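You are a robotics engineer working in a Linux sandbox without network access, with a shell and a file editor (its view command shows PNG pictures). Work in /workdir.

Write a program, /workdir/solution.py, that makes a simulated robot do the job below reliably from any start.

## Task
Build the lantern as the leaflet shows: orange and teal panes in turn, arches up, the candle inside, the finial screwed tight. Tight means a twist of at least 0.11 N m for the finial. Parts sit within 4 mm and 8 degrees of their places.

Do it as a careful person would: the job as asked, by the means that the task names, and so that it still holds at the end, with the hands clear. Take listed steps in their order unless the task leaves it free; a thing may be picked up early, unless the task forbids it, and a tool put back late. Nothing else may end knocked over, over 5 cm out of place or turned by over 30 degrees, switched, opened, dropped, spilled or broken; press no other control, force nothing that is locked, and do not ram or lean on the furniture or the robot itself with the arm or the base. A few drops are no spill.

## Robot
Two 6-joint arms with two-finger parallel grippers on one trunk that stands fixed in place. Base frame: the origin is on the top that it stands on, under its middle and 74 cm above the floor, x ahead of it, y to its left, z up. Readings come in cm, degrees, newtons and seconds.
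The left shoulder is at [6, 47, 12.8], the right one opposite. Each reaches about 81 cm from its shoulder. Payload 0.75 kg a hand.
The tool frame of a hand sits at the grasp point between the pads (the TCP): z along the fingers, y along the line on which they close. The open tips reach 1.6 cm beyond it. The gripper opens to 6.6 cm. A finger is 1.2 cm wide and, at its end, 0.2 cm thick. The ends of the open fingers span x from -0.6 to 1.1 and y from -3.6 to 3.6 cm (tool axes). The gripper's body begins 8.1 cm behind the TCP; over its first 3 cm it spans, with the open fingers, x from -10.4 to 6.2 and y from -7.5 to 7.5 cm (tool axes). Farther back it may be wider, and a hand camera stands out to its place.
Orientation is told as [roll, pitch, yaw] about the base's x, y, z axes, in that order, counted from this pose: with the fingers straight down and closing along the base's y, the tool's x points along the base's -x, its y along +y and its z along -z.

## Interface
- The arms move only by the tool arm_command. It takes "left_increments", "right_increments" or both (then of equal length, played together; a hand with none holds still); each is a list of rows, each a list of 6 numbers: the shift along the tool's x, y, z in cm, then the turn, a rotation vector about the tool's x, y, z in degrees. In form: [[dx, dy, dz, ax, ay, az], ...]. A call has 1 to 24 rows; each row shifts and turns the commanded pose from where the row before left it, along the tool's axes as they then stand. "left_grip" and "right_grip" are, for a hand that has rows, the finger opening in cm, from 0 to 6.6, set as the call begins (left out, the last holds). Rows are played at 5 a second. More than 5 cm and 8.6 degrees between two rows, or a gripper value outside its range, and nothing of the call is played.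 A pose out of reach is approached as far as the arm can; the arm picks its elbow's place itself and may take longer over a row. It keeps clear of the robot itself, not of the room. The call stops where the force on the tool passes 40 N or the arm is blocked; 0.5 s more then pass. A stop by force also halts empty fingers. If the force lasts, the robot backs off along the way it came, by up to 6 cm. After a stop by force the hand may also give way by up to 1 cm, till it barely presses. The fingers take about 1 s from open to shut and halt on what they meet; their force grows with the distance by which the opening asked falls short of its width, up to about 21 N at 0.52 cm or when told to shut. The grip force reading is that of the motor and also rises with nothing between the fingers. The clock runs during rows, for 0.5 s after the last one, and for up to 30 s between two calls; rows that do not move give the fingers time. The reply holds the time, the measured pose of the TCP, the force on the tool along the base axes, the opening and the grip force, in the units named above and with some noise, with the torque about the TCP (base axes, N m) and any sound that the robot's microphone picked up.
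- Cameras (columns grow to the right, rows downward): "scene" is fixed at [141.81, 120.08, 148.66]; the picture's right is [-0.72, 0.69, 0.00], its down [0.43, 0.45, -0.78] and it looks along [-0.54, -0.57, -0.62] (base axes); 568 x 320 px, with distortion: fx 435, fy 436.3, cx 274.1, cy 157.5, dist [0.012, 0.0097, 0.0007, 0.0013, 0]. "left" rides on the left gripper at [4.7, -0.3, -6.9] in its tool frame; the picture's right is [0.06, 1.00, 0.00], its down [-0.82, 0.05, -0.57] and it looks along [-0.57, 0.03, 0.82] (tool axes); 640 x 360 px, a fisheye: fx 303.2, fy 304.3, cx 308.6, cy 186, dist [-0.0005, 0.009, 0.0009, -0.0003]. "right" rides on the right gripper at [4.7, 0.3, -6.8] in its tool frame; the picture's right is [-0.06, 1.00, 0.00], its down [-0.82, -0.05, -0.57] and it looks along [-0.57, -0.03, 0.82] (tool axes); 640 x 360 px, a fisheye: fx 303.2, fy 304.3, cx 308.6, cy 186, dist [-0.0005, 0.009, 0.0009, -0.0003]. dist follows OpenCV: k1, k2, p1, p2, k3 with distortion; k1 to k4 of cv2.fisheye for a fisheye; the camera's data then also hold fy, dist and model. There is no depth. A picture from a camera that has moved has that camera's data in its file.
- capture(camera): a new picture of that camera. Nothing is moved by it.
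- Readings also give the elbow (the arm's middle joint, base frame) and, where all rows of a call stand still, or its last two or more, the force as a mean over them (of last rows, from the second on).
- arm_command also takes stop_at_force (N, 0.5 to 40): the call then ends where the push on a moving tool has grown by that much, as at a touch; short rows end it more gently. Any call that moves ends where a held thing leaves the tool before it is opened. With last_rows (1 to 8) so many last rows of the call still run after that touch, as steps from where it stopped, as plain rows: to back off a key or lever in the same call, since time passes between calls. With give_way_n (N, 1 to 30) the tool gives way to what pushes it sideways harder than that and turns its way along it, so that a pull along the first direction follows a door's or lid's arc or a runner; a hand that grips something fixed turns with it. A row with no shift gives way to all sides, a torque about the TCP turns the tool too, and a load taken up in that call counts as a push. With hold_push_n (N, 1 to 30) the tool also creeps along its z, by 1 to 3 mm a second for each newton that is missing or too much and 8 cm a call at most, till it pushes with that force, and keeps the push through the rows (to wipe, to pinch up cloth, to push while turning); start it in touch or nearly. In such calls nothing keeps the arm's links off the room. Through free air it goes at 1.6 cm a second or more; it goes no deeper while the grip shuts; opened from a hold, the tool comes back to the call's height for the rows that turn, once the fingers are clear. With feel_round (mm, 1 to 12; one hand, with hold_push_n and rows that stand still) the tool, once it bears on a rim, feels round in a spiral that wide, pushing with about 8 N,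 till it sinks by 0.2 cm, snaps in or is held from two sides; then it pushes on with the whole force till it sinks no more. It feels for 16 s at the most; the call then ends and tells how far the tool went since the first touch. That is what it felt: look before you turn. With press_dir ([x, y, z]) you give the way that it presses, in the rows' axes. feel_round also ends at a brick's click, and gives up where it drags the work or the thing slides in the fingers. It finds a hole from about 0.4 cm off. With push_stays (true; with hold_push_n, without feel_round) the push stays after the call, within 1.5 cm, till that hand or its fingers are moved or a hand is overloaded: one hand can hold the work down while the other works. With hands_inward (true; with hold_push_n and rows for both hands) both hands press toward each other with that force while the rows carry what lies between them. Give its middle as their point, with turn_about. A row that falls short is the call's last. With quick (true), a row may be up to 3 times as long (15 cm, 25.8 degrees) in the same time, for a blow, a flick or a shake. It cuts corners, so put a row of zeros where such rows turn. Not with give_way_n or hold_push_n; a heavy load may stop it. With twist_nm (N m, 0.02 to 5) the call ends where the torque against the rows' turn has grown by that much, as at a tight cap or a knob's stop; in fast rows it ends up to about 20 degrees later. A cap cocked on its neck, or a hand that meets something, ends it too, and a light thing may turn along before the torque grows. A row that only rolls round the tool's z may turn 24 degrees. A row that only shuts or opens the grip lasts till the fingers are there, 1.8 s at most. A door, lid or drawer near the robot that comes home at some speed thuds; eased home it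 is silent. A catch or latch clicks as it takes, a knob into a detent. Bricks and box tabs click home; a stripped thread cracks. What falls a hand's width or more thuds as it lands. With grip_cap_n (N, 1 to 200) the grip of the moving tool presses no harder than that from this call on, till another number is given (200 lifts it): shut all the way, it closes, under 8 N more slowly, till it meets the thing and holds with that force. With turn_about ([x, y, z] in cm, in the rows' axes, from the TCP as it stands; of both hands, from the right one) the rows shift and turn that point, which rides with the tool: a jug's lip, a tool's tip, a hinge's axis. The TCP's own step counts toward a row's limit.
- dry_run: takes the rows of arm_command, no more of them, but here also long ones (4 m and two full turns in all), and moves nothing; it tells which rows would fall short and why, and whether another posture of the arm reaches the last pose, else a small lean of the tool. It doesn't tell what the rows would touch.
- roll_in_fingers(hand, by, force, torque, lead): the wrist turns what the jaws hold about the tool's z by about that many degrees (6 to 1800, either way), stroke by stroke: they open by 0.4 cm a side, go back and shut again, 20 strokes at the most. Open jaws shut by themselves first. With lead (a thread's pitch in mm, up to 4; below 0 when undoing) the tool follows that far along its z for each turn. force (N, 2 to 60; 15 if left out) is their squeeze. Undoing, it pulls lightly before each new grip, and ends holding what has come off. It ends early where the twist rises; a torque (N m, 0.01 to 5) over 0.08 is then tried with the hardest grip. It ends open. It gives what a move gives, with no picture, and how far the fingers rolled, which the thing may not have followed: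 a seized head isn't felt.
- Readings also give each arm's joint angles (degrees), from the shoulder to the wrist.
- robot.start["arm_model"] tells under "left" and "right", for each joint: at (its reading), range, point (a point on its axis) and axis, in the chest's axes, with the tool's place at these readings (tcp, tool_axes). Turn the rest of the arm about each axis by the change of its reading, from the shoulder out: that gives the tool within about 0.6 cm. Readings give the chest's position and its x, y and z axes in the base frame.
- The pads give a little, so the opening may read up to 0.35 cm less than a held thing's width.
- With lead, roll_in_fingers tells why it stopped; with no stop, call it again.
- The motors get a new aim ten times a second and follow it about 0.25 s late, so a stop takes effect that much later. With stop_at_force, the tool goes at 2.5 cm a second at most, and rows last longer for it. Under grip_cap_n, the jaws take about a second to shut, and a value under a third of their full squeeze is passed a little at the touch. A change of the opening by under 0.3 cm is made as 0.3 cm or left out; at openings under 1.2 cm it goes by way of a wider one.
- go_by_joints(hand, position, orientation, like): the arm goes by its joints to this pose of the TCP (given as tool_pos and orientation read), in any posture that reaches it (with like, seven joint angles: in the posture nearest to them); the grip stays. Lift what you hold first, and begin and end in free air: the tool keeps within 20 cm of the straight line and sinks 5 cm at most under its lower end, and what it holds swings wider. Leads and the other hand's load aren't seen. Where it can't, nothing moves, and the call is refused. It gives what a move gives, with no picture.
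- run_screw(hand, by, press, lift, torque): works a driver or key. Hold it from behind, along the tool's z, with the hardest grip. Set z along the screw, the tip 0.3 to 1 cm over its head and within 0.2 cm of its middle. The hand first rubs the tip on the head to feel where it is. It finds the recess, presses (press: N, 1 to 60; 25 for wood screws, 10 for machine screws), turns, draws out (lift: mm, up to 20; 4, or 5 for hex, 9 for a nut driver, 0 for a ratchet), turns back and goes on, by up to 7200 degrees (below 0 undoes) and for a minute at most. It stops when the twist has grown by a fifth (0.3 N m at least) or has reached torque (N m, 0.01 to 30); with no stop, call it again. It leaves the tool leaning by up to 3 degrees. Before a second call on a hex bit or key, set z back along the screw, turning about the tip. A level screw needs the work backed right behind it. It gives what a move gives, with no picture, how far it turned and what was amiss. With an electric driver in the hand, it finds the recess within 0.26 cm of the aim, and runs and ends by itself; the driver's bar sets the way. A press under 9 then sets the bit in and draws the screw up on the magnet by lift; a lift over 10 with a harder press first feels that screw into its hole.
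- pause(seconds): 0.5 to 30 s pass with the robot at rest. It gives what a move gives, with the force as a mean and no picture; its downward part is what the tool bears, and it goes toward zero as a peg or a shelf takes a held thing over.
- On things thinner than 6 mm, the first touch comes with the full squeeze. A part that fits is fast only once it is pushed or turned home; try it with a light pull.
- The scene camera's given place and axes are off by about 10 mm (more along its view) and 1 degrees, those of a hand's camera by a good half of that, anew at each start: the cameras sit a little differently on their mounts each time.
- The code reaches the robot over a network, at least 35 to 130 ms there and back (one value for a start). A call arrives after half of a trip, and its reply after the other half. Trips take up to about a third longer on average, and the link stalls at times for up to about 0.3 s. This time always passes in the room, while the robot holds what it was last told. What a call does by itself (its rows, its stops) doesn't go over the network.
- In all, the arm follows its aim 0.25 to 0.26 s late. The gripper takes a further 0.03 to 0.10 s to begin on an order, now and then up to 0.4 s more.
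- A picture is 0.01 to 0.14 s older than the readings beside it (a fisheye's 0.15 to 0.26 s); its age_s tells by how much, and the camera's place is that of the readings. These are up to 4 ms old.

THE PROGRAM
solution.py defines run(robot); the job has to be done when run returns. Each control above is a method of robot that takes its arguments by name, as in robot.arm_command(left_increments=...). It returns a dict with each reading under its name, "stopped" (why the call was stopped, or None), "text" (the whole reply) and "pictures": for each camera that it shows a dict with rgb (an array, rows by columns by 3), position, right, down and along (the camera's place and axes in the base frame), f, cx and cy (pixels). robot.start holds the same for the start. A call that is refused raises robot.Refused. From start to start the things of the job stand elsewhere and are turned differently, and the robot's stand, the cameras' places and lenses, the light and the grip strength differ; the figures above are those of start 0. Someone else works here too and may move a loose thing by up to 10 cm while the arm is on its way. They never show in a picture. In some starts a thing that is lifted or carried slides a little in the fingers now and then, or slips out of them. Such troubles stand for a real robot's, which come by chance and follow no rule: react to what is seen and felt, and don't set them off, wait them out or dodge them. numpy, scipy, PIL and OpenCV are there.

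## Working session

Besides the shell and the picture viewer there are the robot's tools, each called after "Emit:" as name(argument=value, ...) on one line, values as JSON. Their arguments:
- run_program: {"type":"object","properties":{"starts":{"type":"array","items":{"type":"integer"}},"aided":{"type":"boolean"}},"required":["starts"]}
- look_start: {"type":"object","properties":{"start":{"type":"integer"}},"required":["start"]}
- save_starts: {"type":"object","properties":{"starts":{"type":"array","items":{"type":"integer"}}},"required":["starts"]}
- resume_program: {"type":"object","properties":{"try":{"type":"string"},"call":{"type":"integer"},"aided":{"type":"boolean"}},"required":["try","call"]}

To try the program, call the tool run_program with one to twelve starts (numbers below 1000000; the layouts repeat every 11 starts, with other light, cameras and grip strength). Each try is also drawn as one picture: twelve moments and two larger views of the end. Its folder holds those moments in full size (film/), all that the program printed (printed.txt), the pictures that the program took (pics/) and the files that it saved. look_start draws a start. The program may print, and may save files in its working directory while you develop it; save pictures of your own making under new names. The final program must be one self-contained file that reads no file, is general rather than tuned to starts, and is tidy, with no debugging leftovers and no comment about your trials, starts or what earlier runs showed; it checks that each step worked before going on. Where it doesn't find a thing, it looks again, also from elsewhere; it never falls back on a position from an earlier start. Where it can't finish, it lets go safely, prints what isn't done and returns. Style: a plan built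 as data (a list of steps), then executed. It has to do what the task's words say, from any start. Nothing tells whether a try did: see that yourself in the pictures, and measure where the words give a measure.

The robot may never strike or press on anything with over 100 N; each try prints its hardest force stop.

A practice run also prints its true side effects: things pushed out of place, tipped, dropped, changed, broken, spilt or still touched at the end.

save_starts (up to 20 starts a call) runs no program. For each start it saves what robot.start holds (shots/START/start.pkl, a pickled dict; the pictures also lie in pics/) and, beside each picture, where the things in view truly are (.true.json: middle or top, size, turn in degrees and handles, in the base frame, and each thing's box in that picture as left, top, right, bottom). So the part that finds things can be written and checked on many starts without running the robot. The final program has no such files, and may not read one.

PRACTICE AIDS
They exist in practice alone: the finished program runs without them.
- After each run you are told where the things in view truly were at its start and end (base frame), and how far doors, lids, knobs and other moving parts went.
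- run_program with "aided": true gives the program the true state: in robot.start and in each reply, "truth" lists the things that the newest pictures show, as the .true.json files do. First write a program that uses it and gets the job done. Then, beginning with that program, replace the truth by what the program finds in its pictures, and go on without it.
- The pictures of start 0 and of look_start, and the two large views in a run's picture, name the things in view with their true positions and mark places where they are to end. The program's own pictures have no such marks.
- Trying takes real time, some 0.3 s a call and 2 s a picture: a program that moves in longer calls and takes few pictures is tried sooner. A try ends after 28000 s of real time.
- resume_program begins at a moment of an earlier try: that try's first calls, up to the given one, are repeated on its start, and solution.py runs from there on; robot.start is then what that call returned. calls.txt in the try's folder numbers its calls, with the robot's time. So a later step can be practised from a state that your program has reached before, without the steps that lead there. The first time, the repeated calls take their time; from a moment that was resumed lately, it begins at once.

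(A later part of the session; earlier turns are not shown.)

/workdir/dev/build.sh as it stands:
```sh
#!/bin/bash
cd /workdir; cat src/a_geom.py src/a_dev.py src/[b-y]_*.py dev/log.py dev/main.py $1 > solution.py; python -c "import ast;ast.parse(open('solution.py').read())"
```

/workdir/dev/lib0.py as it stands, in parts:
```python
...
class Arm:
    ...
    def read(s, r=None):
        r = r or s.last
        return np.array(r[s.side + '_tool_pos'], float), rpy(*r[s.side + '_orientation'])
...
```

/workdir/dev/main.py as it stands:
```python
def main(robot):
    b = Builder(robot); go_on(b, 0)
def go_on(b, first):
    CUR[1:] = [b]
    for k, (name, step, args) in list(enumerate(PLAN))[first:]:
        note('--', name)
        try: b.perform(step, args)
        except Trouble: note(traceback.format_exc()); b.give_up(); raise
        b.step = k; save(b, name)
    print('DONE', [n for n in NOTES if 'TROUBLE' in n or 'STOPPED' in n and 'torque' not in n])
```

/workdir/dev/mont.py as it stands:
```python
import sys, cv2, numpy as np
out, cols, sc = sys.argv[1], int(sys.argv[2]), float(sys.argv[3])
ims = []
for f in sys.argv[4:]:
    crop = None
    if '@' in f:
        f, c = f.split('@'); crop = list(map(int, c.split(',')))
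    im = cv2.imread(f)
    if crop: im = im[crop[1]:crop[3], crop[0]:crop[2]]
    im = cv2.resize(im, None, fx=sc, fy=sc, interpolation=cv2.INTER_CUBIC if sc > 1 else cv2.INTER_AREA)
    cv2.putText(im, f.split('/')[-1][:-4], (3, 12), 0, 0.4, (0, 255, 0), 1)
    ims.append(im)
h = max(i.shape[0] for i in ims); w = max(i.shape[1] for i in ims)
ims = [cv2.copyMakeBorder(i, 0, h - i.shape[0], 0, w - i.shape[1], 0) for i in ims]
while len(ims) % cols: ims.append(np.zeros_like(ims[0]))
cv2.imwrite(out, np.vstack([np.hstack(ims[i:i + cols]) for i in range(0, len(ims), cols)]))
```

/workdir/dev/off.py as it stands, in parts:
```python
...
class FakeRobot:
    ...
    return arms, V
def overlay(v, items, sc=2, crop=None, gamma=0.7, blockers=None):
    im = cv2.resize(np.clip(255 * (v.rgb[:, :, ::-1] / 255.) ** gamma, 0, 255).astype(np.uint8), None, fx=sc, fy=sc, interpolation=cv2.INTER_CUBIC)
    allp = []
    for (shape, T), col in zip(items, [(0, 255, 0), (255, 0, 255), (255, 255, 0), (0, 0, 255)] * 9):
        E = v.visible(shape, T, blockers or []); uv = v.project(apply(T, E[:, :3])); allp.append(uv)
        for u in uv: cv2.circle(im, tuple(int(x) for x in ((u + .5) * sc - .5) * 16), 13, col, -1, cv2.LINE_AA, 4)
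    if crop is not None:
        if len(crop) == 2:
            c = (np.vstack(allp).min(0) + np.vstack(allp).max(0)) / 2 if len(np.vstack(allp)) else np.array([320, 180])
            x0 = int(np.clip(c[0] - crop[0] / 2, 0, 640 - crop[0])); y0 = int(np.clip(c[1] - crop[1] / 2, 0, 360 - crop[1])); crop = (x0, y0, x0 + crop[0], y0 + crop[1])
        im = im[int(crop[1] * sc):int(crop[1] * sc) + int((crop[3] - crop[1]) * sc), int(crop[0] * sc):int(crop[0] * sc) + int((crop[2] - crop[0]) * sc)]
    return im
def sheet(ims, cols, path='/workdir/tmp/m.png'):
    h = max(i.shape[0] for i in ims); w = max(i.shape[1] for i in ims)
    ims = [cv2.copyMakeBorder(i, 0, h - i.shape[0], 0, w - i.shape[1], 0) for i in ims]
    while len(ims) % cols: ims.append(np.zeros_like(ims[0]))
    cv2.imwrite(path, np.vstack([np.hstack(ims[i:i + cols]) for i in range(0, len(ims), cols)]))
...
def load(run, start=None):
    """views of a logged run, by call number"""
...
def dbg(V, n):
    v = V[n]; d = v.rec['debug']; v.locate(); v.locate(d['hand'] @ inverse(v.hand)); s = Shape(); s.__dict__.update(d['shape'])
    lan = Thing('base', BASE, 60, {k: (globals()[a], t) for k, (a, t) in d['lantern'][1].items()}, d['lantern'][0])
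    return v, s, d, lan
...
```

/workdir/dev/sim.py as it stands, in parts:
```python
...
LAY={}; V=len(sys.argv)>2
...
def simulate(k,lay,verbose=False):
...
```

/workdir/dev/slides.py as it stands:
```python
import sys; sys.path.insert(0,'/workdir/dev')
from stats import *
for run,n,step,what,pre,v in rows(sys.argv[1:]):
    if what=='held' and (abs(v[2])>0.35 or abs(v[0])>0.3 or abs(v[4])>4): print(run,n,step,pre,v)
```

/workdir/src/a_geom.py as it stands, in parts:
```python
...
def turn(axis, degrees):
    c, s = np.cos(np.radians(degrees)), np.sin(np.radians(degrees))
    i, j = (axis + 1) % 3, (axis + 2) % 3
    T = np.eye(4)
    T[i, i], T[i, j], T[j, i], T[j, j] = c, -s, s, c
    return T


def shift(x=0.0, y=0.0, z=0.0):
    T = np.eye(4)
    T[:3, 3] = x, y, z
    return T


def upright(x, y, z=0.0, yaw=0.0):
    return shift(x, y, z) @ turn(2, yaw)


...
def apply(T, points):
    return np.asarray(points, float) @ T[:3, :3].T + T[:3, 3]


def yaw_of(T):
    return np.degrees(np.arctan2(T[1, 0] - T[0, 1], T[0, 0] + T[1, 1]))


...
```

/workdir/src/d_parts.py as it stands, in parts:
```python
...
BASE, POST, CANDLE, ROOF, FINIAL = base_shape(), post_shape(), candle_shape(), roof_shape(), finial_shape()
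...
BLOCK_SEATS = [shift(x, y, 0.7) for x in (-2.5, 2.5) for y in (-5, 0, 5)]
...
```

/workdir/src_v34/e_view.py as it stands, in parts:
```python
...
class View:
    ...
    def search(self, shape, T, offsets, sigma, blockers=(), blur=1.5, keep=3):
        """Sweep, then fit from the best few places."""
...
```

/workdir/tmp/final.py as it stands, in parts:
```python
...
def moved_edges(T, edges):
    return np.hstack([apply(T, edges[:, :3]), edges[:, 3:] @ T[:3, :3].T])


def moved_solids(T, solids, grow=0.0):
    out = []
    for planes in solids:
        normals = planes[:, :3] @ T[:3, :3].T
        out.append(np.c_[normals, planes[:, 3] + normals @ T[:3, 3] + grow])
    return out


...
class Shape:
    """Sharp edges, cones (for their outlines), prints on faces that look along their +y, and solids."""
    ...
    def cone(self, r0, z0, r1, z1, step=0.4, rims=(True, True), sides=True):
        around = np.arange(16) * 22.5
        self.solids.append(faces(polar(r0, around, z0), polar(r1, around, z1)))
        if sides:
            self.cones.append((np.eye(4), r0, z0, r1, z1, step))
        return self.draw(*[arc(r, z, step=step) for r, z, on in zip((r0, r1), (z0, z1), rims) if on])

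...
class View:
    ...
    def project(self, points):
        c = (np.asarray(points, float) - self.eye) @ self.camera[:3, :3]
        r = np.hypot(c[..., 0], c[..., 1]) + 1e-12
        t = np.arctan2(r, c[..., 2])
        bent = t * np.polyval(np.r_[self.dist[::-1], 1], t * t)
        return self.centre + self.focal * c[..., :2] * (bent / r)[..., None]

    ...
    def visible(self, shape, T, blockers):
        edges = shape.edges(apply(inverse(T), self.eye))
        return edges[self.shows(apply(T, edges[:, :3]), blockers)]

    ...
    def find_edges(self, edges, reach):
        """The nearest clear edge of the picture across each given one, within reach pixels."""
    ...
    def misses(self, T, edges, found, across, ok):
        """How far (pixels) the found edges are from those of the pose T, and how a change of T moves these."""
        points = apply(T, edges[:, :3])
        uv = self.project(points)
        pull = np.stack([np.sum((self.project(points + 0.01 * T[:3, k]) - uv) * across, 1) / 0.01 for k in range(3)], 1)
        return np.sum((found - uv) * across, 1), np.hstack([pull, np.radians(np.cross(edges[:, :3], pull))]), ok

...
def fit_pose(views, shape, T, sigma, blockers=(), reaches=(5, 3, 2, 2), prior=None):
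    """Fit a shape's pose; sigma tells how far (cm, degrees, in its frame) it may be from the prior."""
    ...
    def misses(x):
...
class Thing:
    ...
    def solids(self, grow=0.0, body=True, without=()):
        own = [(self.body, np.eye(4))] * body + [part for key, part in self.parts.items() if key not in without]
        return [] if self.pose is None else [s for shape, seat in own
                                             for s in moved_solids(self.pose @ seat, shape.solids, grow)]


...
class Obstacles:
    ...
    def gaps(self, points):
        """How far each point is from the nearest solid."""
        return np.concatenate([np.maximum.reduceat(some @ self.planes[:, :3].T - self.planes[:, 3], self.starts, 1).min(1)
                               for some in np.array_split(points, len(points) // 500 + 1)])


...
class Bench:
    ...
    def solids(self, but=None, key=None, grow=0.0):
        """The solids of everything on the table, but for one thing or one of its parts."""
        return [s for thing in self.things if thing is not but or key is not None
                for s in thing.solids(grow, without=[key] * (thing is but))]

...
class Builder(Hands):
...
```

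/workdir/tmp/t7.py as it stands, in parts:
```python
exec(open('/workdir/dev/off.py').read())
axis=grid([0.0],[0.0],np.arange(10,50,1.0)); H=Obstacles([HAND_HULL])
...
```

```bash
cd /workdir && cat > dev/simr.py <<'E'
"""planner on random layouts: python dev/simr.py first last [v]"""
import sys; A=sys.argv[1:]; sys.argv=['x','[]']+A[2:]
exec(open('/workdir/dev/sim.py').read())
def random_layout(seed):
    g=np.random.default_rng(seed); U=g.uniform; fam=seed%2
    b=Builder(FakeRobot(LAY[0]['start']))
    R=dict(base=(14,20,-7,4,50,125),block=(20,29,-34,-22,140,212),rack=(20,31,18,29,155,202),roof=(2,10,15,27,0,60),candle=(-2,15,-30,-8,0,1),finial=(0,18,-35,-12,0,1))
    feet=[s for y in (-47,47) for s in moved_solids(shift(6,y),Shape().cone(10,0,10,8).solids)]
    while True:
        out={}
        for t in b.things[:-2]: t.pose=None
        for n,r in R.items():
            t=getattr(b,n)
            for k in range(50):
                T=upright(U(*r[:2]),U(*r[2:4]),0,U(*r[4:])-90*(n in('block','rack')))
                if fam: T=shift(33)@turn(2,180)@T
                if Obstacles(b.solids()+feet).gaps(apply(T,t.body.lines[:,:3])).min()>(1.5 if n in('base','block','rack','roof') else 2.5): break
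            else: break
            t.pose=out[n]=T
        else: return dict(out,start=LAY[0]['start'])
if __name__=='__main__':
  for seed in range(int(A[0]),int(A[1])):
    lay=random_layout(seed)
    if len(A)>2: print(' '.join('%s(%.0f,%.0f,%.0f)'%(n[:4],*lay[n][:2,3],yaw_of(lay[n])) for n in ('base','block','rack','roof','candle','finial')))
    simulate(seed,lay)
E
python - <<'E'
import sys; sys.argv=['x','[]']
exec(open('/workdir/dev/sim.py').read())
print(yaw_of(LAY[0]['block']), yaw_of(LAY[0]['rack']), [ (s[:2,3].round(1)) for s in BLOCK_SEATS][:2], apply(LAY[0]['block'],[s[:3,3] for s in BLOCK_SEATS]).round(1))
E
```

```text
161.0 -173.0 [array([-2.5, -5. ]), array([-2.5,  0. ])] [[ 31.5 -24.1   0.7]
 [ 29.9 -28.8   0.7]
 [ 28.3 -33.6   0.7]
 [ 26.8 -22.5   0.7]
 [ 25.2 -27.2   0.7]
 [ 23.5 -31.9   0.7]]
```

```bash
cd /workdir && sed -i "s/U(\*r\[4:\])-90\*(n in('block','rack'))/U(*r[4:])/" dev/simr.py && cat > dev/sums.py <<'E'
import sys,re
for f in sys.argv[1:]:
  for l in open(f):
    w=l.split()
    if len(w)<3 or w[1]!='survey': print(l[:200].rstrip()); continue
    bad=[x for x in re.findall(r'\w\**:\d+/p-?\d+(?:![hl]-?[\d.]+)*',l) if re.search(r'![hl]-',x) or int(re.search(r':(\d+)',x).group(1))>15]
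    print(w[0],bad,*re.findall(r'TROUBLE.*(?= lean)',l),re.search(r'lean \[.*',l).group(0))
E
(timeout 570 python dev/simr.py 100 118 > tmp/s1.txt 2>&1 & timeout 570 python dev/simr.py 118 136 > tmp/s2.txt 2>&1; wait; python dev/sums.py tmp/s1.txt tmp/s2.txt | cut -c1-260)
```

```text
100 [] lean [10.2 13.8] arms 3 40s
101 [] lean [12.8 10.7] arms 3 41s
102 [] lean [10.3 10. ] arms 3 31s
103 [] lean [13.1 14.5] arms 4 37s
104 [] lean [10.3 13.8] arms 3 35s
105 ['t:26/p25'] lean [12.9 13.7] arms 4 35s
106 [] lean [ 9.5 13.8] arms 3 41s
107 [] lean [13.1 12.6] arms 3 39s
108 [] lean [10.2 12.2] arms 3 37s
109 [] lean [13.1 14.2] arms 4 40s
110 [] lean [10.1 13.4] arms 4 28s
111 [] lean [14.6 12.3] arms 4 28s
112 [] lean [ 9.7 13.6] arms 3 33s
113 [] lean [13.1 13.7] arms 4 35s
114 [] lean [10.2 13.1] arms 3 29s
118 [] lean [ 9.7 13.2] arms 3 38s
119 ['o:19/p25'] lean [13.  18.4] arms 3 40s
120 [] lean [ 9.8 13.7] arms 3 32s
121 ['t:27/p25'] lean [13.6 15.6] arms 3 38s
122 [] lean [10.2 13.8] arms 3 35s
123 [] lean [13.  12.4] arms 3 49s
124 [] lean [10.3 12. ] arms 3 43s
125 ['t:22/p25'] lean [13.1 12.5] arms 3 42s
126 [] lean [10.2 12.6] arms 3 36s
127 [] lean [13.2 16.9] arms 3 37s
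128 [] lean [10.2 12.7] arms 3 28s
129 [] lean [13.1 15.2] arms 4 27s
130 [] lean [10.1 13.8] arms 3 31s
131 [] lean [13.  15.1] arms 3 31s
132 [] lean [10.2 13.7] arms 3 31s
```

```bash
cd /workdir
python dev/final.py && cp solution.py tmp/final_v43.py && cp -r src src_v43
```

```text
1794 lines; longest 132 ; over 125: 5
```

Emit:
run_program(starts=[269,270,271,272,273,274])

```text
start 269: the program ran to its end; ended at 1455 s after 778 calls; force stops 0; side effects: none; picture: runs/043_start269/film.png
truly, at the start (base frame, cm): lantern base middle [17.7, 3.0, 1.3], turned -123.0 degrees; lantern post middle [2.1, 32.4, 7.1], turned -6.0 degrees; orange pane middle [4.8, -15.0, 5.9], turned -12.0 degrees; lantern post middle [1.6, 27.4, 7.1], turned -6.0 degrees; orange pane middle [4.1, -18.6, 5.9], turned -12.0 degrees; lantern post middle [1.1, 22.4, 7.1], turned -6.0 degrees; orange pane middle [3.3, -22.1, 5.9], turned -12.0 degrees; lantern post middle [7.1, 31.9, 7.1], turned -6.0 degrees; teal pane middle [2.6, -25.6, 5.9], turned -12.0 degrees; lantern post middle [6.6, 26.9, 7.1], turned -6.0 degrees; teal pane middle [1.8, -29.1, 5.9], turned -12.0 degrees; lantern post middle [6.1, 21.9, 7.1], turned -6.0 degrees; teal pane middle [1.1, -32.6, 5.9], turned -12.0 degrees; battery candle middle [30.8, 23.3, 3.9], turned -96.0 degrees; lantern roof middle [23.0, -20.0, 4.1], turned -82.0 degrees; finial middle [13.6, 33.4, 1.9], turned -66.0 degrees
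truly, at the end (base frame, cm): lantern base middle [17.0, -1.5, 1.3], turned -107.0 degrees; lantern post middle [12.6, 3.3, 7.3], turned 12.0 degrees; orange pane middle [15.8, 4.0, 8.0], turned -168.0 degrees; lantern post middle [10.7, -2.9, 7.3], turned 72.0 degrees; orange pane middle [12.8, -5.2, 8.0], turned -48.0 degrees; lantern post middle [15.1, -7.7, 7.3], turned 13.0 degrees; orange pane middle [22.3, -3.2, 8.0], turned 73.0 degrees; lantern post middle [18.9, 4.7, 7.3], turned 72.0 degrees; teal pane middle [11.7, 0.2, 8.0], turned 72.0 degrees; lantern post middle [23.3, 0.0, 7.3], turned -108.0 degrees; teal pane middle [18.1, -7.0, 8.0], turned -167.0 degrees; lantern post middle [21.4, -6.2, 7.3], turned -167.0 degrees; teal pane middle [21.1, 2.2, 8.0], turned 132.0 degrees; lantern roof middle [17.0, -1.4, 16.7], turned -48.0 degrees; finial middle [17.0, -1.4, 21.8], turned 58.0 degrees; post block middle [4.1, 27.2, 1.2], turned -96.0 degrees
The lantern is built.

start 270: the program ran to its end; ended at 1273 s after 721 calls; force stops 0; side effects: none; picture: runs/043_start270/film.png
truly, at the start (base frame, cm): lantern base middle [15.9, -3.9, 1.3], turned 75.0 degrees; lantern post middle [23.1, -33.6, 7.1], turned 164.0 degrees; orange pane middle [19.7, 10.2, 5.9], turned 179.0 degrees; lantern post middle [24.5, -28.8, 7.1], turned 164.0 degrees; orange pane middle [19.8, 13.8, 5.9], turned 179.0 degrees; lantern post middle [25.9, -24.0, 7.1], turned 164.0 degrees; orange pane middle [19.8, 17.4, 5.9], turned 179.0 degrees; lantern post middle [18.3, -32.3, 7.1], turned 164.0 degrees; teal pane middle [19.9, 21.0, 5.9], turned 179.0 degrees; lantern post middle [19.7, -27.5, 7.1], turned 164.0 degrees; teal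 pane middle [19.9, 24.6, 5.9], turned 179.0 degrees; lantern post middle [21.0, -22.7, 7.1], turned 164.0 degrees; teal pane middle [20.0, 28.2, 5.9], turned 179.0 degrees; battery candle middle [11.1, -25.3, 3.9], turned 58.0 degrees; lantern roof middle [5.4, 21.7, 4.1], turned 93.0 degrees; post block middle [22.1, -28.2, 1.2], turned 74.0 degrees
truly, at the end (base frame, cm): lantern base middle [16.7, -0.4, 1.3], turned 103.0 degrees; lantern post middle [12.0, -4.8, 7.3], turned -137.0 degrees; orange pane middle [18.4, 4.9, 8.0], turned 162.0 degrees; lantern post middle [15.3, 5.9, 7.3], turned -138.0 degrees; orange pane middle [20.5, -4.5, 8.0], turned -138.0 degrees; lantern post middle [18.1, -6.7, 7.3], turned 163.0 degrees; lantern post middle [22.9, -2.3, 7.3], turned -137.0 degrees; teal pane middle [15.0, -5.7, 8.0], turned -17.0 degrees; lantern post middle [21.4, 3.9, 7.3], turned 162.0 degrees; teal pane middle [22.2, 0.7, 8.0], turned 104.0 degrees; lantern roof middle [16.7, -0.3, 16.7], turned 101.0 degrees; finial middle [16.7, -0.3, 21.8], turned -149.0 degrees; post block middle [22.1, -28.2, 1.2], turned 74.0 degrees; pane rack middle [19.8, 19.4, 1.1], turned 89.0 degrees
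The lantern is built.

start 271: the program ran to its end; ended at 1451 s after 842 calls; force stops 0; side effects: none; picture: runs/043_start271/film.png
truly, at the start (base frame, cm): lantern base middle [18.4, 3.3, 1.3], turned 116.0 degrees; lantern post middle [24.1, -27.8, 7.1], turned 151.0 degrees; orange pane middle [27.8, 20.4, 5.9], turned 166.0 degrees; lantern post middle [26.5, -23.4, 7.1], turned 151.0 degrees; orange pane middle [28.6, 23.9, 5.9], turned 166.0 degrees; lantern post middle [28.9, -19.0, 7.1], turned 151.0 degrees; orange pane middle [29.4, 27.4, 5.9], turned 166.0 degrees; lantern post middle [19.7, -25.4, 7.1], turned 151.0 degrees; teal pane middle [30.3, 30.9, 5.9], turned 166.0 degrees; lantern post middle [22.1, -21.0, 7.1], turned 151.0 degrees; teal pane middle [31.1, 34.4, 5.9], turned 166.0 degrees; lantern post middle [24.5, -16.6, 7.1], turned 151.0 degrees; teal pane middle [32.0, 37.9, 5.9], turned 166.0 degrees; battery candle middle [-2.1, -8.1, 3.9], turned 99.0 degrees; lantern roof middle [5.9, 26.2, 4.1], turned 92.0 degrees; finial middle [3.1, -15.4, 1.9], turned 108.0 degrees
truly, at the end (base frame, cm): lantern base middle [17.0, 1.3, 1.3], turned 114.0 degrees; lantern post middle [19.7, -4.6, 7.3], turned 174.0 degrees; orange pane middle [22.1, 3.5, 8.0], turned 114.0 degrees; lantern post middle [23.5, 0.7, 7.3], turned -126.0 degrees; lantern post middle [20.8, 6.6, 7.3], turned 54.0 degrees; orange pane middle [16.4, -4.2, 8.0], turned 174.0 degrees; lantern post middle [13.2, -3.9, 7.3], turned -126.0 degrees; teal pane middle [17.6, 6.8, 8.0], turned 174.0 degrees; lantern post middle [14.3, 7.2, 7.3], turned 114.0 degrees; teal pane middle [21.5, -2.0, 8.0], turned 54.0 degrees; lantern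 roof middle [16.9, 1.3, 16.7], turned 114.0 degrees; finial middle [16.9, 1.3, 21.8], turned -151.0 degrees; pane rack middle [29.9, 29.1, 1.1], turned 77.0 degrees; post block middle [24.2, -22.3, 1.2], turned 61.0 degrees
The lantern is built.

start 272: the program ran to its end; ended at 1408 s after 742 calls; force stops 0; side effects: none; picture: runs/043_start272/film.png
truly, at the start (base frame, cm): lantern base middle [18.8, -1.0, 1.3], turned 94.0 degrees; lantern post middle [21.2, -29.3, 7.1], turned 154.0 degrees; orange pane middle [29.2, 12.9, 5.9], turned -165.0 degrees; lantern post middle [23.4, -24.8, 7.1], turned 154.0 degrees; orange pane middle [28.3, 16.4, 5.9], turned -165.0 degrees; lantern post middle [25.6, -20.3, 7.1], turned 154.0 degrees; orange pane middle [27.3, 19.8, 5.9], turned -165.0 degrees; lantern post middle [16.7, -27.2, 7.1], turned 154.0 degrees; teal pane middle [26.4, 23.3, 5.9], turned -165.0 degrees; lantern post middle [18.9, -22.7, 7.1], turned 154.0 degrees; teal pane middle [25.5, 26.8, 5.9], turned -165.0 degrees; lantern post middle [21.1, -18.2, 7.1], turned 154.0 degrees; teal pane middle [24.6, 30.3, 5.9], turned -165.0 degrees; battery candle middle [0.9, -17.0, 3.9], turned 58.0 degrees; lantern roof middle [8.7, 24.2, 4.1], turned 74.0 degrees; finial middle [5.9, -34.1, 1.9], turned 110.0 degrees
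truly, at the end (base frame, cm): lantern base middle [16.4, 1.4, 1.3], turned 104.0 degrees; lantern post middle [11.7, -3.1, 7.3], turned -136.0 degrees; orange pane middle [18.0, 6.7, 8.0], turned 164.0 degrees; lantern post middle [14.8, 7.7, 7.3], turned -17.0 degrees; orange pane middle [20.2, -2.7, 8.0], turned 44.0 degrees; lantern post middle [18.0, -5.0, 7.3], turned 164.0 degrees; lantern post middle [22.6, -0.4, 7.3], turned -136.0 degrees; teal pane middle [14.7, -4.0, 8.0], turned 164.0 degrees; lantern post middle [21.1, 5.8, 7.3], turned 163.0 degrees; teal pane middle [21.8, 2.6, 8.0], turned 104.0 degrees; lantern roof middle [16.3, 1.2, 16.7], turned 104.0 degrees; finial middle [16.3, 1.2, 21.8], turned -58.0 degrees; post block middle [21.1, -23.8, 1.2], turned 64.0 degrees; pane rack middle [26.8, 21.8, 1.1], turned 105.0 degrees
The lantern is built.

start 273: the program ran to its end; ended at 1381 s after 757 calls; force stops 0; side effects: none; picture: runs/043_start273/film.png
truly, at the start (base frame, cm): lantern base middle [15.0, -5.7, 1.3], turned 92.0 degrees; lantern post middle [25.4, -36.9, 7.1], turned -149.0 degrees; orange pane middle [22.1, 10.9, 5.9], turned 161.0 degrees; lantern post middle [22.8, -32.6, 7.1], turned -149.0 degrees; orange pane middle [23.3, 14.3, 5.9], turned 161.0 degrees; lantern post middle [20.3, -28.3, 7.1], turned -149.0 degrees; orange pane middle [24.5, 17.7, 5.9], turned 161.0 degrees; lantern post middle [21.1, -39.5, 7.1], turned -149.0 degrees; teal pane middle [25.6, 21.1, 5.9], turned 161.0 degrees; lantern post middle [18.5, -35.2, 7.1], turned -149.0 degrees; teal pane middle [26.8, 24.5, 5.9], turned 161.0 degrees; lantern post middle [16.0, -30.9, 7.1], turned -149.0 degrees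; teal pane middle [28.0, 27.9, 5.9], turned 161.0 degrees; battery candle middle [7.4, -24.5, 3.9], turned 98.0 degrees; lantern roof middle [7.7, 15.3, 4.1], turned 94.0 degrees; finial middle [2.2, -33.6, 1.9], turned 126.0 degrees
truly, at the end (base frame, cm): lantern base middle [18.2, 1.0, 1.3], turned 104.0 degrees; orange pane middle [19.8, 6.4, 8.0], turned 163.0 degrees; lantern post middle [22.9, 5.5, 7.3], turned -77.0 degrees; lantern post middle [16.7, 7.3, 7.3], turned -17.0 degrees; orange pane middle [22.0, -3.1, 8.0], turned 43.0 degrees; lantern post middle [19.8, -5.3, 7.3], turned 163.0 degrees; lantern post middle [13.5, -3.5, 7.3], turned -17.0 degrees; teal pane middle [16.6, -4.3, 8.0], turned 163.0 degrees; lantern post middle [24.4, -0.8, 7.3], turned -137.0 degrees; teal pane middle [23.7, 2.2, 8.0], turned 103.0 degrees; lantern roof middle [18.2, 0.9, 16.7], turned 103.0 degrees; finial middle [18.2, 0.9, 21.8], turned -61.0 degrees; post block middle [20.7, -33.9, 1.2], turned 121.0 degrees; pane rack middle [25.1, 19.4, 1.1], turned 71.0 degrees
The lantern is built.

start 274: the program ran to its end; ended at 374 s after 176 calls; force stops 0; side effects: none; picture: runs/043_start274/film.png
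truly, at the start (base frame, cm): lantern base middle [19.6, -4.1, 1.3], turned 71.0 degrees; lantern post middle [23.3, -34.6, 7.1], turned 143.0 degrees; orange pane middle [23.6, 11.7, 5.9], turned 167.0 degrees; lantern post middle [26.3, -30.6, 7.1], turned 143.0 degrees; orange pane middle [24.4, 15.2, 5.9], turned 167.0 degrees; lantern post middle [29.3, -26.6, 7.1], turned 143.0 degrees; orange pane middle [25.2, 18.8, 5.9], turned 167.0 degrees; lantern post middle [19.3, -31.6, 7.1], turned 143.0 degrees; teal pane middle [26.0, 22.3, 5.9], turned 167.0 degrees; lantern post middle [22.3, -27.6, 7.1], turned 143.0 degrees; teal pane middle [26.9, 25.8, 5.9], turned 167.0 degrees; lantern post middle [25.3, -23.6, 7.1], turned 143.0 degrees; teal pane middle [27.7, 29.3, 5.9], turned 167.0 degrees; battery candle middle [4.7, -21.3, 3.9], turned 83.0 degrees; lantern roof middle [3.0, 21.2, 4.1], turned 87.0 degrees; finial middle [12.9, -33.4, 1.9], turned 98.0 degrees
truly, at the end (base frame, cm): lantern base middle [18.5, 1.4, 1.3], turned 50.0 degrees; lantern post middle [23.3, -34.6, 7.1], turned 143.0 degrees; orange pane middle [23.6, 11.7, 5.9], turned 167.0 degrees; lantern post middle [26.3, -30.6, 7.1], turned 143.0 degrees; orange pane middle [24.4, 15.2, 5.9], turned 167.0 degrees; lantern post middle [29.3, -26.6, 7.1], turned 143.0 degrees; orange pane middle [25.2, 18.8, 5.9], turned 167.0 degrees; lantern post middle [19.3, -31.6, 7.1], turned 143.0 degrees; teal pane middle [26.0, 22.3, 5.9], turned 167.0 degrees; lantern post middle [22.3, -27.6, 7.1], turned 143.0 degrees; teal pane middle [26.9, 25.8, 5.9], turned 167.0 degrees; lantern post middle [25.3, -23.6, 7.1], turned 143.0 degrees; teal pane middle [27.7, 29.3, 5.9], turned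 167.0 degrees; battery candle middle [18.5, 1.3, 4.7], turned 73.0 degrees; lantern roof middle [3.0, 21.2, 4.1], turned 87.0 degrees; finial middle [12.9, -33.4, 1.9], turned 98.0 degrees
Stopped: the candle is not seen in its place, nor where it can be taken from. Not done: the candle, post 1, post 2, post 3, post 4, post 5, post 6, orange pane 1, orange pane 2, orange pane 3, teal pane 1, teal pane 2, teal pane 3, the roof, the finial, straighten the roof, clear the hands.
```

```bash
cd /workdir; ls runs/043_start274/pics/*.png | sed 's/.*\///' | tr '\n' ' '; sed -n '85,135p' runs/043_start274/calls.txt | tr '\n' ';' | cut -c1-1500
```

```text
000_left.png 000_right.png 000_scene.png 005_left.png 008_left.png 010_left.png 013_left.png 015_left.png 018_left.png 020_left.png 023_left.png 025_left.png 028_left.png 030_left.png 034_right.png 037_right.png 039_right.png 042_right.png 044_right.png 047_right.png 049_right.png 052_right.png 054_right.png 057_right.png 059_right.png 063_right.png 065_right.png 077_right.png 081_right.png 083_right.png 093_right.png 097_right.png 108_right.png 109_left.png 111_right.png 112_left.png 120_right.png 121_left.png 123_right.png 124_left.png 128_right.png 129_left.png 133_left.png 135_left.png 137_left.png 143_right.png 146_right.png 148_right.png 150_right.png 152_right.png 155_right.png 157_right.png 159_right.png 164_left.png 166_left.png 169_left.png 171_left.png 173_left.png 178_right.png 180_right.png 182_right.png 185_right.png 188_right.png 193_left.png 195_left.png 197_left.png 199_left.png 203_left.png 85 179.7 s arm_command;86 180.5 s dry_run;87 184.7 s arm_command;88 189.9 s arm_command;89 189.9 s capture;90 190.1 s capture;91 192.5 s arm_command;92 192.5 s capture;93 192.6 s capture;94 193.9 s arm_command;95 194.6 s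 arm_command;96 195.4 s arm_command;97 196.1 s arm_command;98 196.9 s arm_command;99 198.0 s arm_command;100 198.1 s capture;101 198.2 s capture;102 200.0 s arm_command;103 200.0 s capture;104 200.1 s capture;105 201.3 s arm_command;106 202.3 s arm_command;107 203.8 s arm_command;108 203.9 s capture;109 204.0 s capture;110 209.7 s arm_command;111 215.1 s arm_command;112 215.1 s capture;113 217.9 s arm_command;114 217.9 s capture;115 219.9 s arm_command;116 219.9 s capture;117 226.2 s arm_command;118 230.1 s arm_command;119 235.5 s arm_command;120 237.2 s arm_command;121 237.3 s capture;122 240.3 s arm_command;123 240.3 s capture;124 242.3 s arm_command;125 242.3 s capture;126 248.3 s arm_command;127 248.3 s capture;128 251.3 s arm_command;129 251.4 s capture;130 254.4 s arm_command;131 254.4 s capture;132 256.6 s arm_command;133 256.6 s capture;134 259.0 s arm_command;135 259.0 s capture;
```

```bash
cd /workdir/runs/043_start274/pics && python /workdir/dev/mont.py /workdir/tmp/n.png 3 0.9 123_right.png 124_left.png 128_right.png 129_left.png 133_left.png 135_left.png 137_left.png 143_right.png 146_right.png
```

```text
(no output)
```

View /workdir/tmp/n.png

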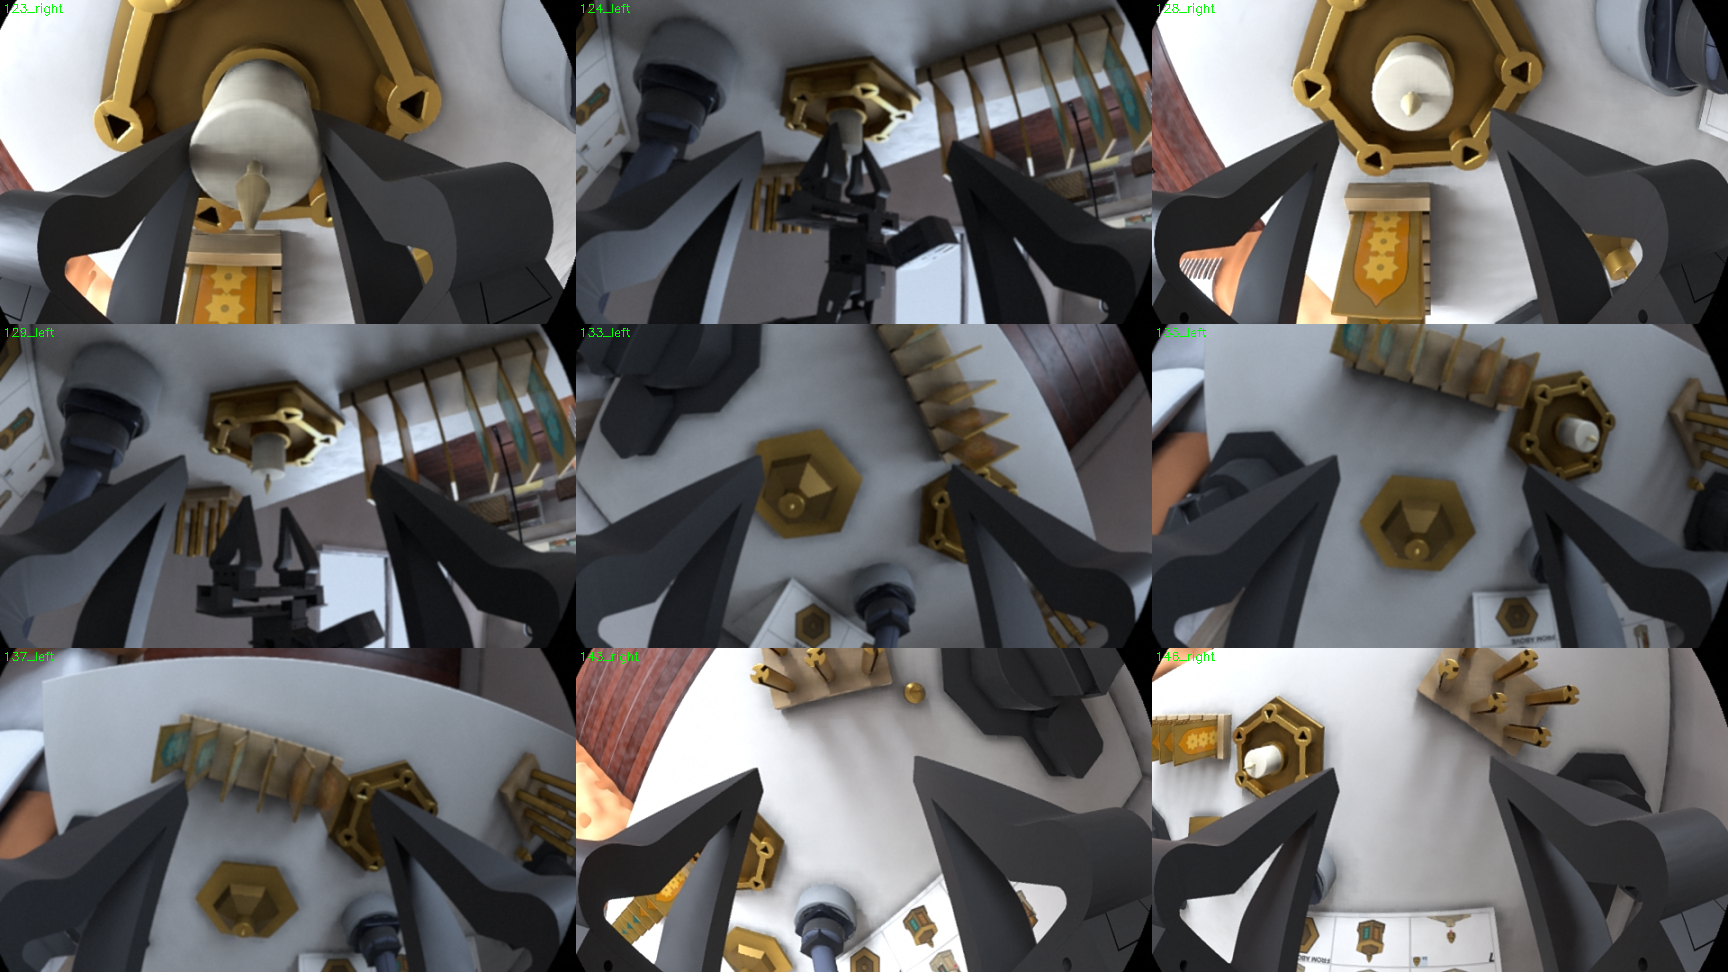

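```bash
cd /workdir && cat > tmp/short.py <<'E'
PLAN = PLAN[:3]
E
dev/build.sh tmp/short.py
```

```text
(no output)
```

Emit:
run_program(starts=[274], aided=true)

```text
start 274: the program ran to its end; ended at 213 s after 108 calls; force stops 0; side effects: none; picture: runs/044_start274/film.png
truly, at the start (base frame, cm): lantern base middle [19.6, -4.1, 1.3], turned 71.0 degrees; lantern post middle [23.3, -34.6, 7.1], turned 143.0 degrees; orange pane middle [23.6, 11.7, 5.9], turned 167.0 degrees; lantern post middle [26.3, -30.6, 7.1], turned 143.0 degrees; orange pane middle [24.4, 15.2, 5.9], turned 167.0 degrees; lantern post middle [29.3, -26.6, 7.1], turned 143.0 degrees; orange pane middle [25.2, 18.8, 5.9], turned 167.0 degrees; lantern post middle [19.3, -31.6, 7.1], turned 143.0 degrees; teal pane middle [26.0, 22.3, 5.9], turned 167.0 degrees; lantern post middle [22.3, -27.6, 7.1], turned 143.0 degrees; teal pane middle [26.9, 25.8, 5.9], turned 167.0 degrees; lantern post middle [25.3, -23.6, 7.1], turned 143.0 degrees; teal pane middle [27.7, 29.3, 5.9], turned 167.0 degrees; battery candle middle [4.7, -21.3, 3.9], turned 83.0 degrees; lantern roof middle [3.0, 21.2, 4.1], turned 87.0 degrees; finial middle [12.9, -33.4, 1.9], turned 98.0 degrees
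truly, at the end (base frame, cm): lantern base middle [18.4, 0.7, 1.3], turned 48.0 degrees; lantern post middle [23.3, -34.6, 7.1], turned 143.0 degrees; orange pane middle [23.6, 11.7, 5.9], turned 167.0 degrees; lantern post middle [26.3, -30.6, 7.1], turned 143.0 degrees; orange pane middle [24.4, 15.2, 5.9], turned 167.0 degrees; lantern post middle [29.3, -26.6, 7.1], turned 143.0 degrees; orange pane middle [25.2, 18.8, 5.9], turned 167.0 degrees; lantern post middle [19.3, -31.6, 7.1], turned 143.0 degrees; teal pane middle [26.0, 22.3, 5.9], turned 167.0 degrees; lantern post middle [22.3, -27.6, 7.1], turned 143.0 degrees; teal pane middle [26.9, 25.8, 5.9], turned 167.0 degrees; lantern post middle [25.3, -23.6, 7.1], turned 143.0 degrees; teal pane middle [27.7, 29.3, 5.9], turned 167.0 degrees; battery candle middle [18.4, 0.7, 4.7], turned 71.0 degrees; lantern roof middle [3.0, 21.2, 4.1], turned 87.0 degrees; finial middle [12.9, -33.4, 1.9], turned 98.0 degrees
DONE []
```

```bash
cd /workdir && grep -A45 -m1 'the candle' runs/044_start274/notes.txt | cut -c1-130; grep ' eye' runs/044_start274/notes.txt | cut -c1-100
```

```text
76-- the candle
76  goal [0.  0.5 0. ] 0 0.0 0.1
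76  grasp 0.0 0 90
79  sight candle 0.73 71 [-0.   -0.13  0.05  0.04  0.15  0.  ]
83  width 3.65 [-0.03  0.03  0.12  0.11  0.01  0.03]
86  watch 1.71 [35.  9. 15.] 65
89  sight base 0.91 134 [-0.02  0.01 -0.02  0.15  0.05  0.08]
90  anchor 0.78 308 [ 0.01 -0.32  0.24 -0.22  0.33 -0.39]
90  held 0.73 119 [ 0.02  0.03  0.07 -0.18  0.16 -0.06] near 0.73
92  sight base 0.86 116 [-0.04 -0.   -0.01 -0.13  0.15 -0.  ]
93  anchor 0.78 293 [ 0.07 -0.31  0.3  -0.06  0.14 -0.49]
93  held 0.73 118 [ 0.01  0.   -0.04  0.01 -0.02 -0.  ] near 0.73
93  hover [-0.04 -0.01  2.78 -0.07  0.06  0.43]
94  settled [-0.01 -0.02  1.79 -0.36 -0.01 -0.08]
95  sink 0.87 [-0.05  0.09  1.16  0.06  0.16 -0.21] 
96  sink 0.87 [ 0.03  0.04  0.54  0.41  0.05 -0.04] 
97  sight base 0.86 113 [ 0.02 -0.01  0.   -0.14 -0.06 -0.06]
98  anchor 0.75 258 [ 0.04 -0.32  0.37 -0.03  0.09 -0.27]
98  held 0.61 98 [-0.    0.    0.01 -0.06 -0.02 -0.01] near 0.61
98  left [0.01 0.05 0.55 0.57 0.05 0.02]
99  sink 0.0 [ 0.01 -0.06 -0.02 -0.1   0.06 -0.08] 
100  sight base 0.83 120 [-0.   -0.   -0.04 -0.09 -0.   -0.1 ]
101  anchor 0.74 254 [ 0.08 -0.31  0.44  0.01 -0.19 -0.11]
101  held 0.58 93 [ 0.01 -0.   -0.    0.2   0.15 -0.01] near 0.58
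101  left [ 0.01 -0.06  0.01 -0.16  0.26  0.  ]
105  sight base 0.94 215 [ 0.02 -0.    0.07  0.25 -0.06  0.09]
106  anchor 0.77 276 [ 0.01 -0.37  0.37 -0.23  0.2  -0.43]
106  check 0.51 104 [-0.05 -0.04  0.04  0.19  0.02 -0.  ]
== state 108 the candle t=213
12  eye 1.0 70 [ 0.13  0.46 -0.18  0.7  -0.27 -0.27]
12  eye 0.94 66 [ 0.04  0.47 -0.19  0.78  0.24 -0.32]
12  eye 0.77 54 [ 0.06  0.42 -0.22  0.43  0.09 -0.29]
12  eye 0.97 68 [ 0.09  0.45 -0.2   0.71 -0.07 -0.54]
12  eye 0.89 62 [ 0.14  0.44 -0.18  0.63 -0.42 -0.34]
35  eye 1.0 70 [-0.61 -0.21  0.02  0.18 -0.18 -0.5 ]
35  eye 1.0 70 [-0.6  -0.23  0.02  0.07 -0.24 -0.49]
35  eye 0.97 68 [-0.62 -0.22  0.03  0.18 -0.16 -0.51]
35  eye 0.96 67 [-0.62 -0.22  0.03  0.15 -0.15 -0.44]
35  eye 0.99 69 [-0.63 -0.23  0.02  0.06 -0.08 -0.53]
```

```bash
cd /workdir && cat > tmp/t9.py <<'E'
exec(open('/workdir/dev/off.py').read())
import re
ims=[]
def marks(v,s,T,blockers,sc=3,crop=(130,130)):
    E=v.visible(s,T,blockers); m=(E,*v.find_edges(moved_edges(T,E),2)); miss,J,ok=v.misses(T,*m); good=ok&(np.abs(miss)<0.9)
    uv=v.project(apply(T,E[:,:3])); c=(uv.min(0)+uv.max(0))/2; x0=int(np.clip(c[0]-crop[0]/2,0,640-crop[0])); y0=int(np.clip(c[1]-crop[1]/2,0,360-crop[1]))
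    im=cv2.resize(v.rgb[:,:,::-1].copy(),None,fx=sc,fy=sc,interpolation=cv2.INTER_CUBIC)
    for u,g,o in zip(uv,good,ok): cv2.circle(im,tuple(int(x) for x in ((u+.5)*sc-.5)*16),24,(0,200,0) if g else (0,160,255) if o else (0,0,255),-1,cv2.LINE_AA,4)
    im=im[y0*sc:(y0+crop[1])*sc,x0*sc:(x0+crop[0])*sc].copy(); cv2.putText(im,'%.2f %d'%(good.mean(),len(good)),(3,14),0,.5,(255,0,255),1); return im
if __name__=='__main__':
  for run,st in ((44,274),(42,263),(42,267),(42,268)):
    L,V=load(run,st); n=[int(l.split()[0]) for l in open(L['dir']+'/notes.txt') if ' check ' in l][0]
    for k in (n-1,n):
        v,s,d,lan=dbg(V,k); ims.append(marks(v,s,d['pose'],d['blockers']))
  sheet(ims,4)
E
python tmp/t9.py; grep -h -m1 ' check ' runs/04[12]*/notes.txt
```

```text
105  check 0.69 141 [-0.03 -0.02  0.04  0.09 -0.   -0.  ]
105  check 0.65 132 [ 0.1  -0.04  0.03 -0.02 -0.   -0.  ]
133  check 0.64 123 [ 0.04 -0.07 -0.04  0.2  -0.1  -0.  ]
115  check 0.62 128 [-0.03 -0.09 -0.03 -0.16 -0.22 -0.  ]
143  check 0.6 123 [ 0.    0.06 -0.01 -0.   -0.37  0.  ]
107  check 0.65 133 [ 0.02  0.05 -0.05 -0.59 -0.21  0.  ]
99  check 0.59 119 [-0.06 -0.01 -0.03 -0.14 -0.45  0.  ]
95  check 0.66 134 [ 0.04  0.02  0.02 -0.35 -0.   -0.  ]
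107  check 0.64 130 [ 0.02 -0.12  0.05 -0.2  -0.01 -0.  ]
105  check 0.64 132 [ 0.02  0.07 -0.01 -0.11  0.35  0.  ]
95  check 0.65 124 [-0.06  0.06  0.   -0.   -0.17  0.  ]
```

View /workdir/tmp/m.png

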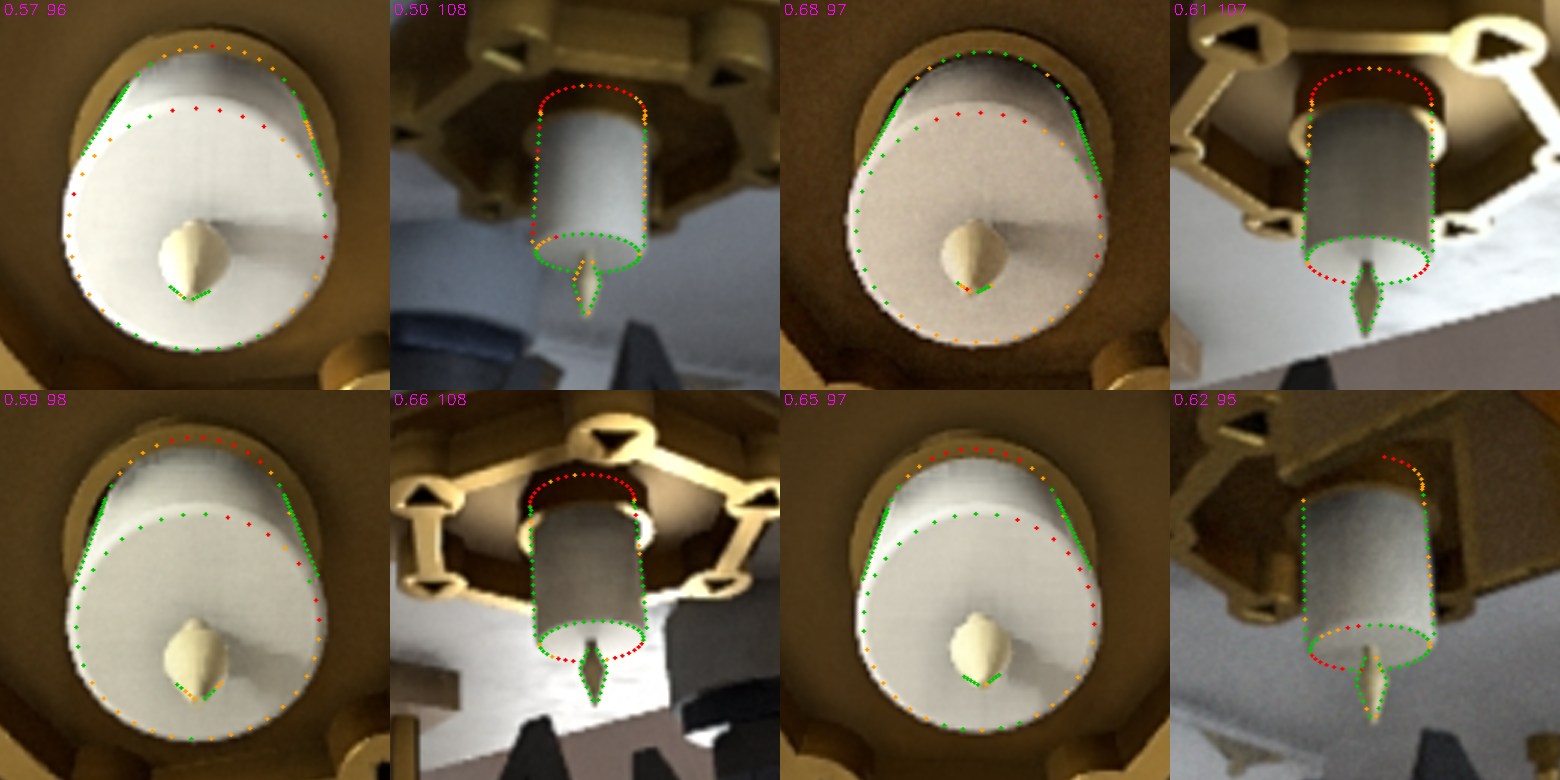

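```bash
cd /workdir && cat > tmp/t10.py <<'E'
exec(open('/workdir/dev/off.py').read())
ring=Shape().cone(2.41,0.6,2.41,2.27).solids
cases=[]
for f in sorted(glob.glob('/workdir/runs/04[124]_*/notes.txt')):
    run,st=int(f.split('/')[3][:3]),int(f.split('start')[1].split('/')[0]); L,V=load(run,st); on=False
    for l in open(f):
        if '-- ' in l[:8]: on='candle' in l
        if not on: continue
        w=l.split()
        if w[1] in('held','check'):
            n=int(w[0]); vs=[dbg(V,k) for k in (n-1,n)]; d=vs[0][2]; s=vs[0][1]
            # pose of the candle itself inside the fitted frame
            C=s.cones[0][0]
            cases.append((w[1],[x[0] for x in vs],d['pose']@C,[b.astype(float) for b in d['blockers']],vs[0][3].pose))
        if w[1:3]==['sight','candle']:
            v=V[int(w[0])]; F=max(v.rec['fits'],key=lambda f:f[2]*f[3]); cases.append(('sight',[v],v.camera@F[1],[],None))
print(len(cases))
def model(r,z,R=1.9):
    s=Shape().cone(R,0.1,R,5.3,0.3,(True,False)).cone(R,5.3,r,z,0.3,(False,True),False)
    return s.cone(0.13,5.8,0.46,6.62,0.2,(False,False)).cone(0.46,6.62,0.06,7.75,0.2,(False,False))
def rate(s,withring):
    o={}
    for k,vs,T,bl,lan in cases:
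        o.setdefault(k,[]).append(fit_pose(vs,s,T,[.1,.1,.3,1,1,0],bl+(moved_solids(lan,ring,0.03) if withring and lan is not None else []),reaches=(3,2,2)).share)
    return ' '.join('%s %.2f/%.2f'%(k,np.mean(v),np.min(v)) for k,v in o.items())
print('old',rate(CANDLE,0)); print('old+ring',rate(CANDLE,1))
for r,z,R in ((1.8,5.55,1.9),(1.8,5.65,1.9),(1.85,5.5,1.9),(1.85,5.6,1.9),(1.85,5.7,1.9),(1.89,5.5,1.9),(1.89,5.6,1.9),(1.83,5.6,1.87)): print(r,z,R,rate(model(r,z,R),1),flush=True)
E
python tmp/t10.py
```

```text
73
old sight 0.75/0.67 held 0.69/0.51 check 0.63/0.57
old+ring sight 0.75/0.67 held 0.72/0.63 check 0.69/0.58
1.8 5.55 1.9 sight 0.76/0.68 held 0.72/0.56 check 0.69/0.61
1.8 5.65 1.9 sight 0.75/0.65 held 0.69/0.52 check 0.71/0.64
1.85 5.5 1.9 sight 0.81/0.72 held 0.73/0.61 check 0.76/0.69
1.85 5.6 1.9 sight 0.79/0.72 held 0.68/0.58 check 0.73/0.66
1.85 5.7 1.9 sight 0.76/0.65 held 0.60/0.45 check 0.70/0.62
1.89 5.5 1.9 sight 0.82/0.78 held 0.71/0.59 check 0.79/0.70
1.89 5.6 1.9 sight 0.80/0.75 held 0.63/0.51 check 0.76/0.67
1.83 5.6 1.87 sight 0.80/0.76 held 0.63/0.55 check 0.64/0.54
```

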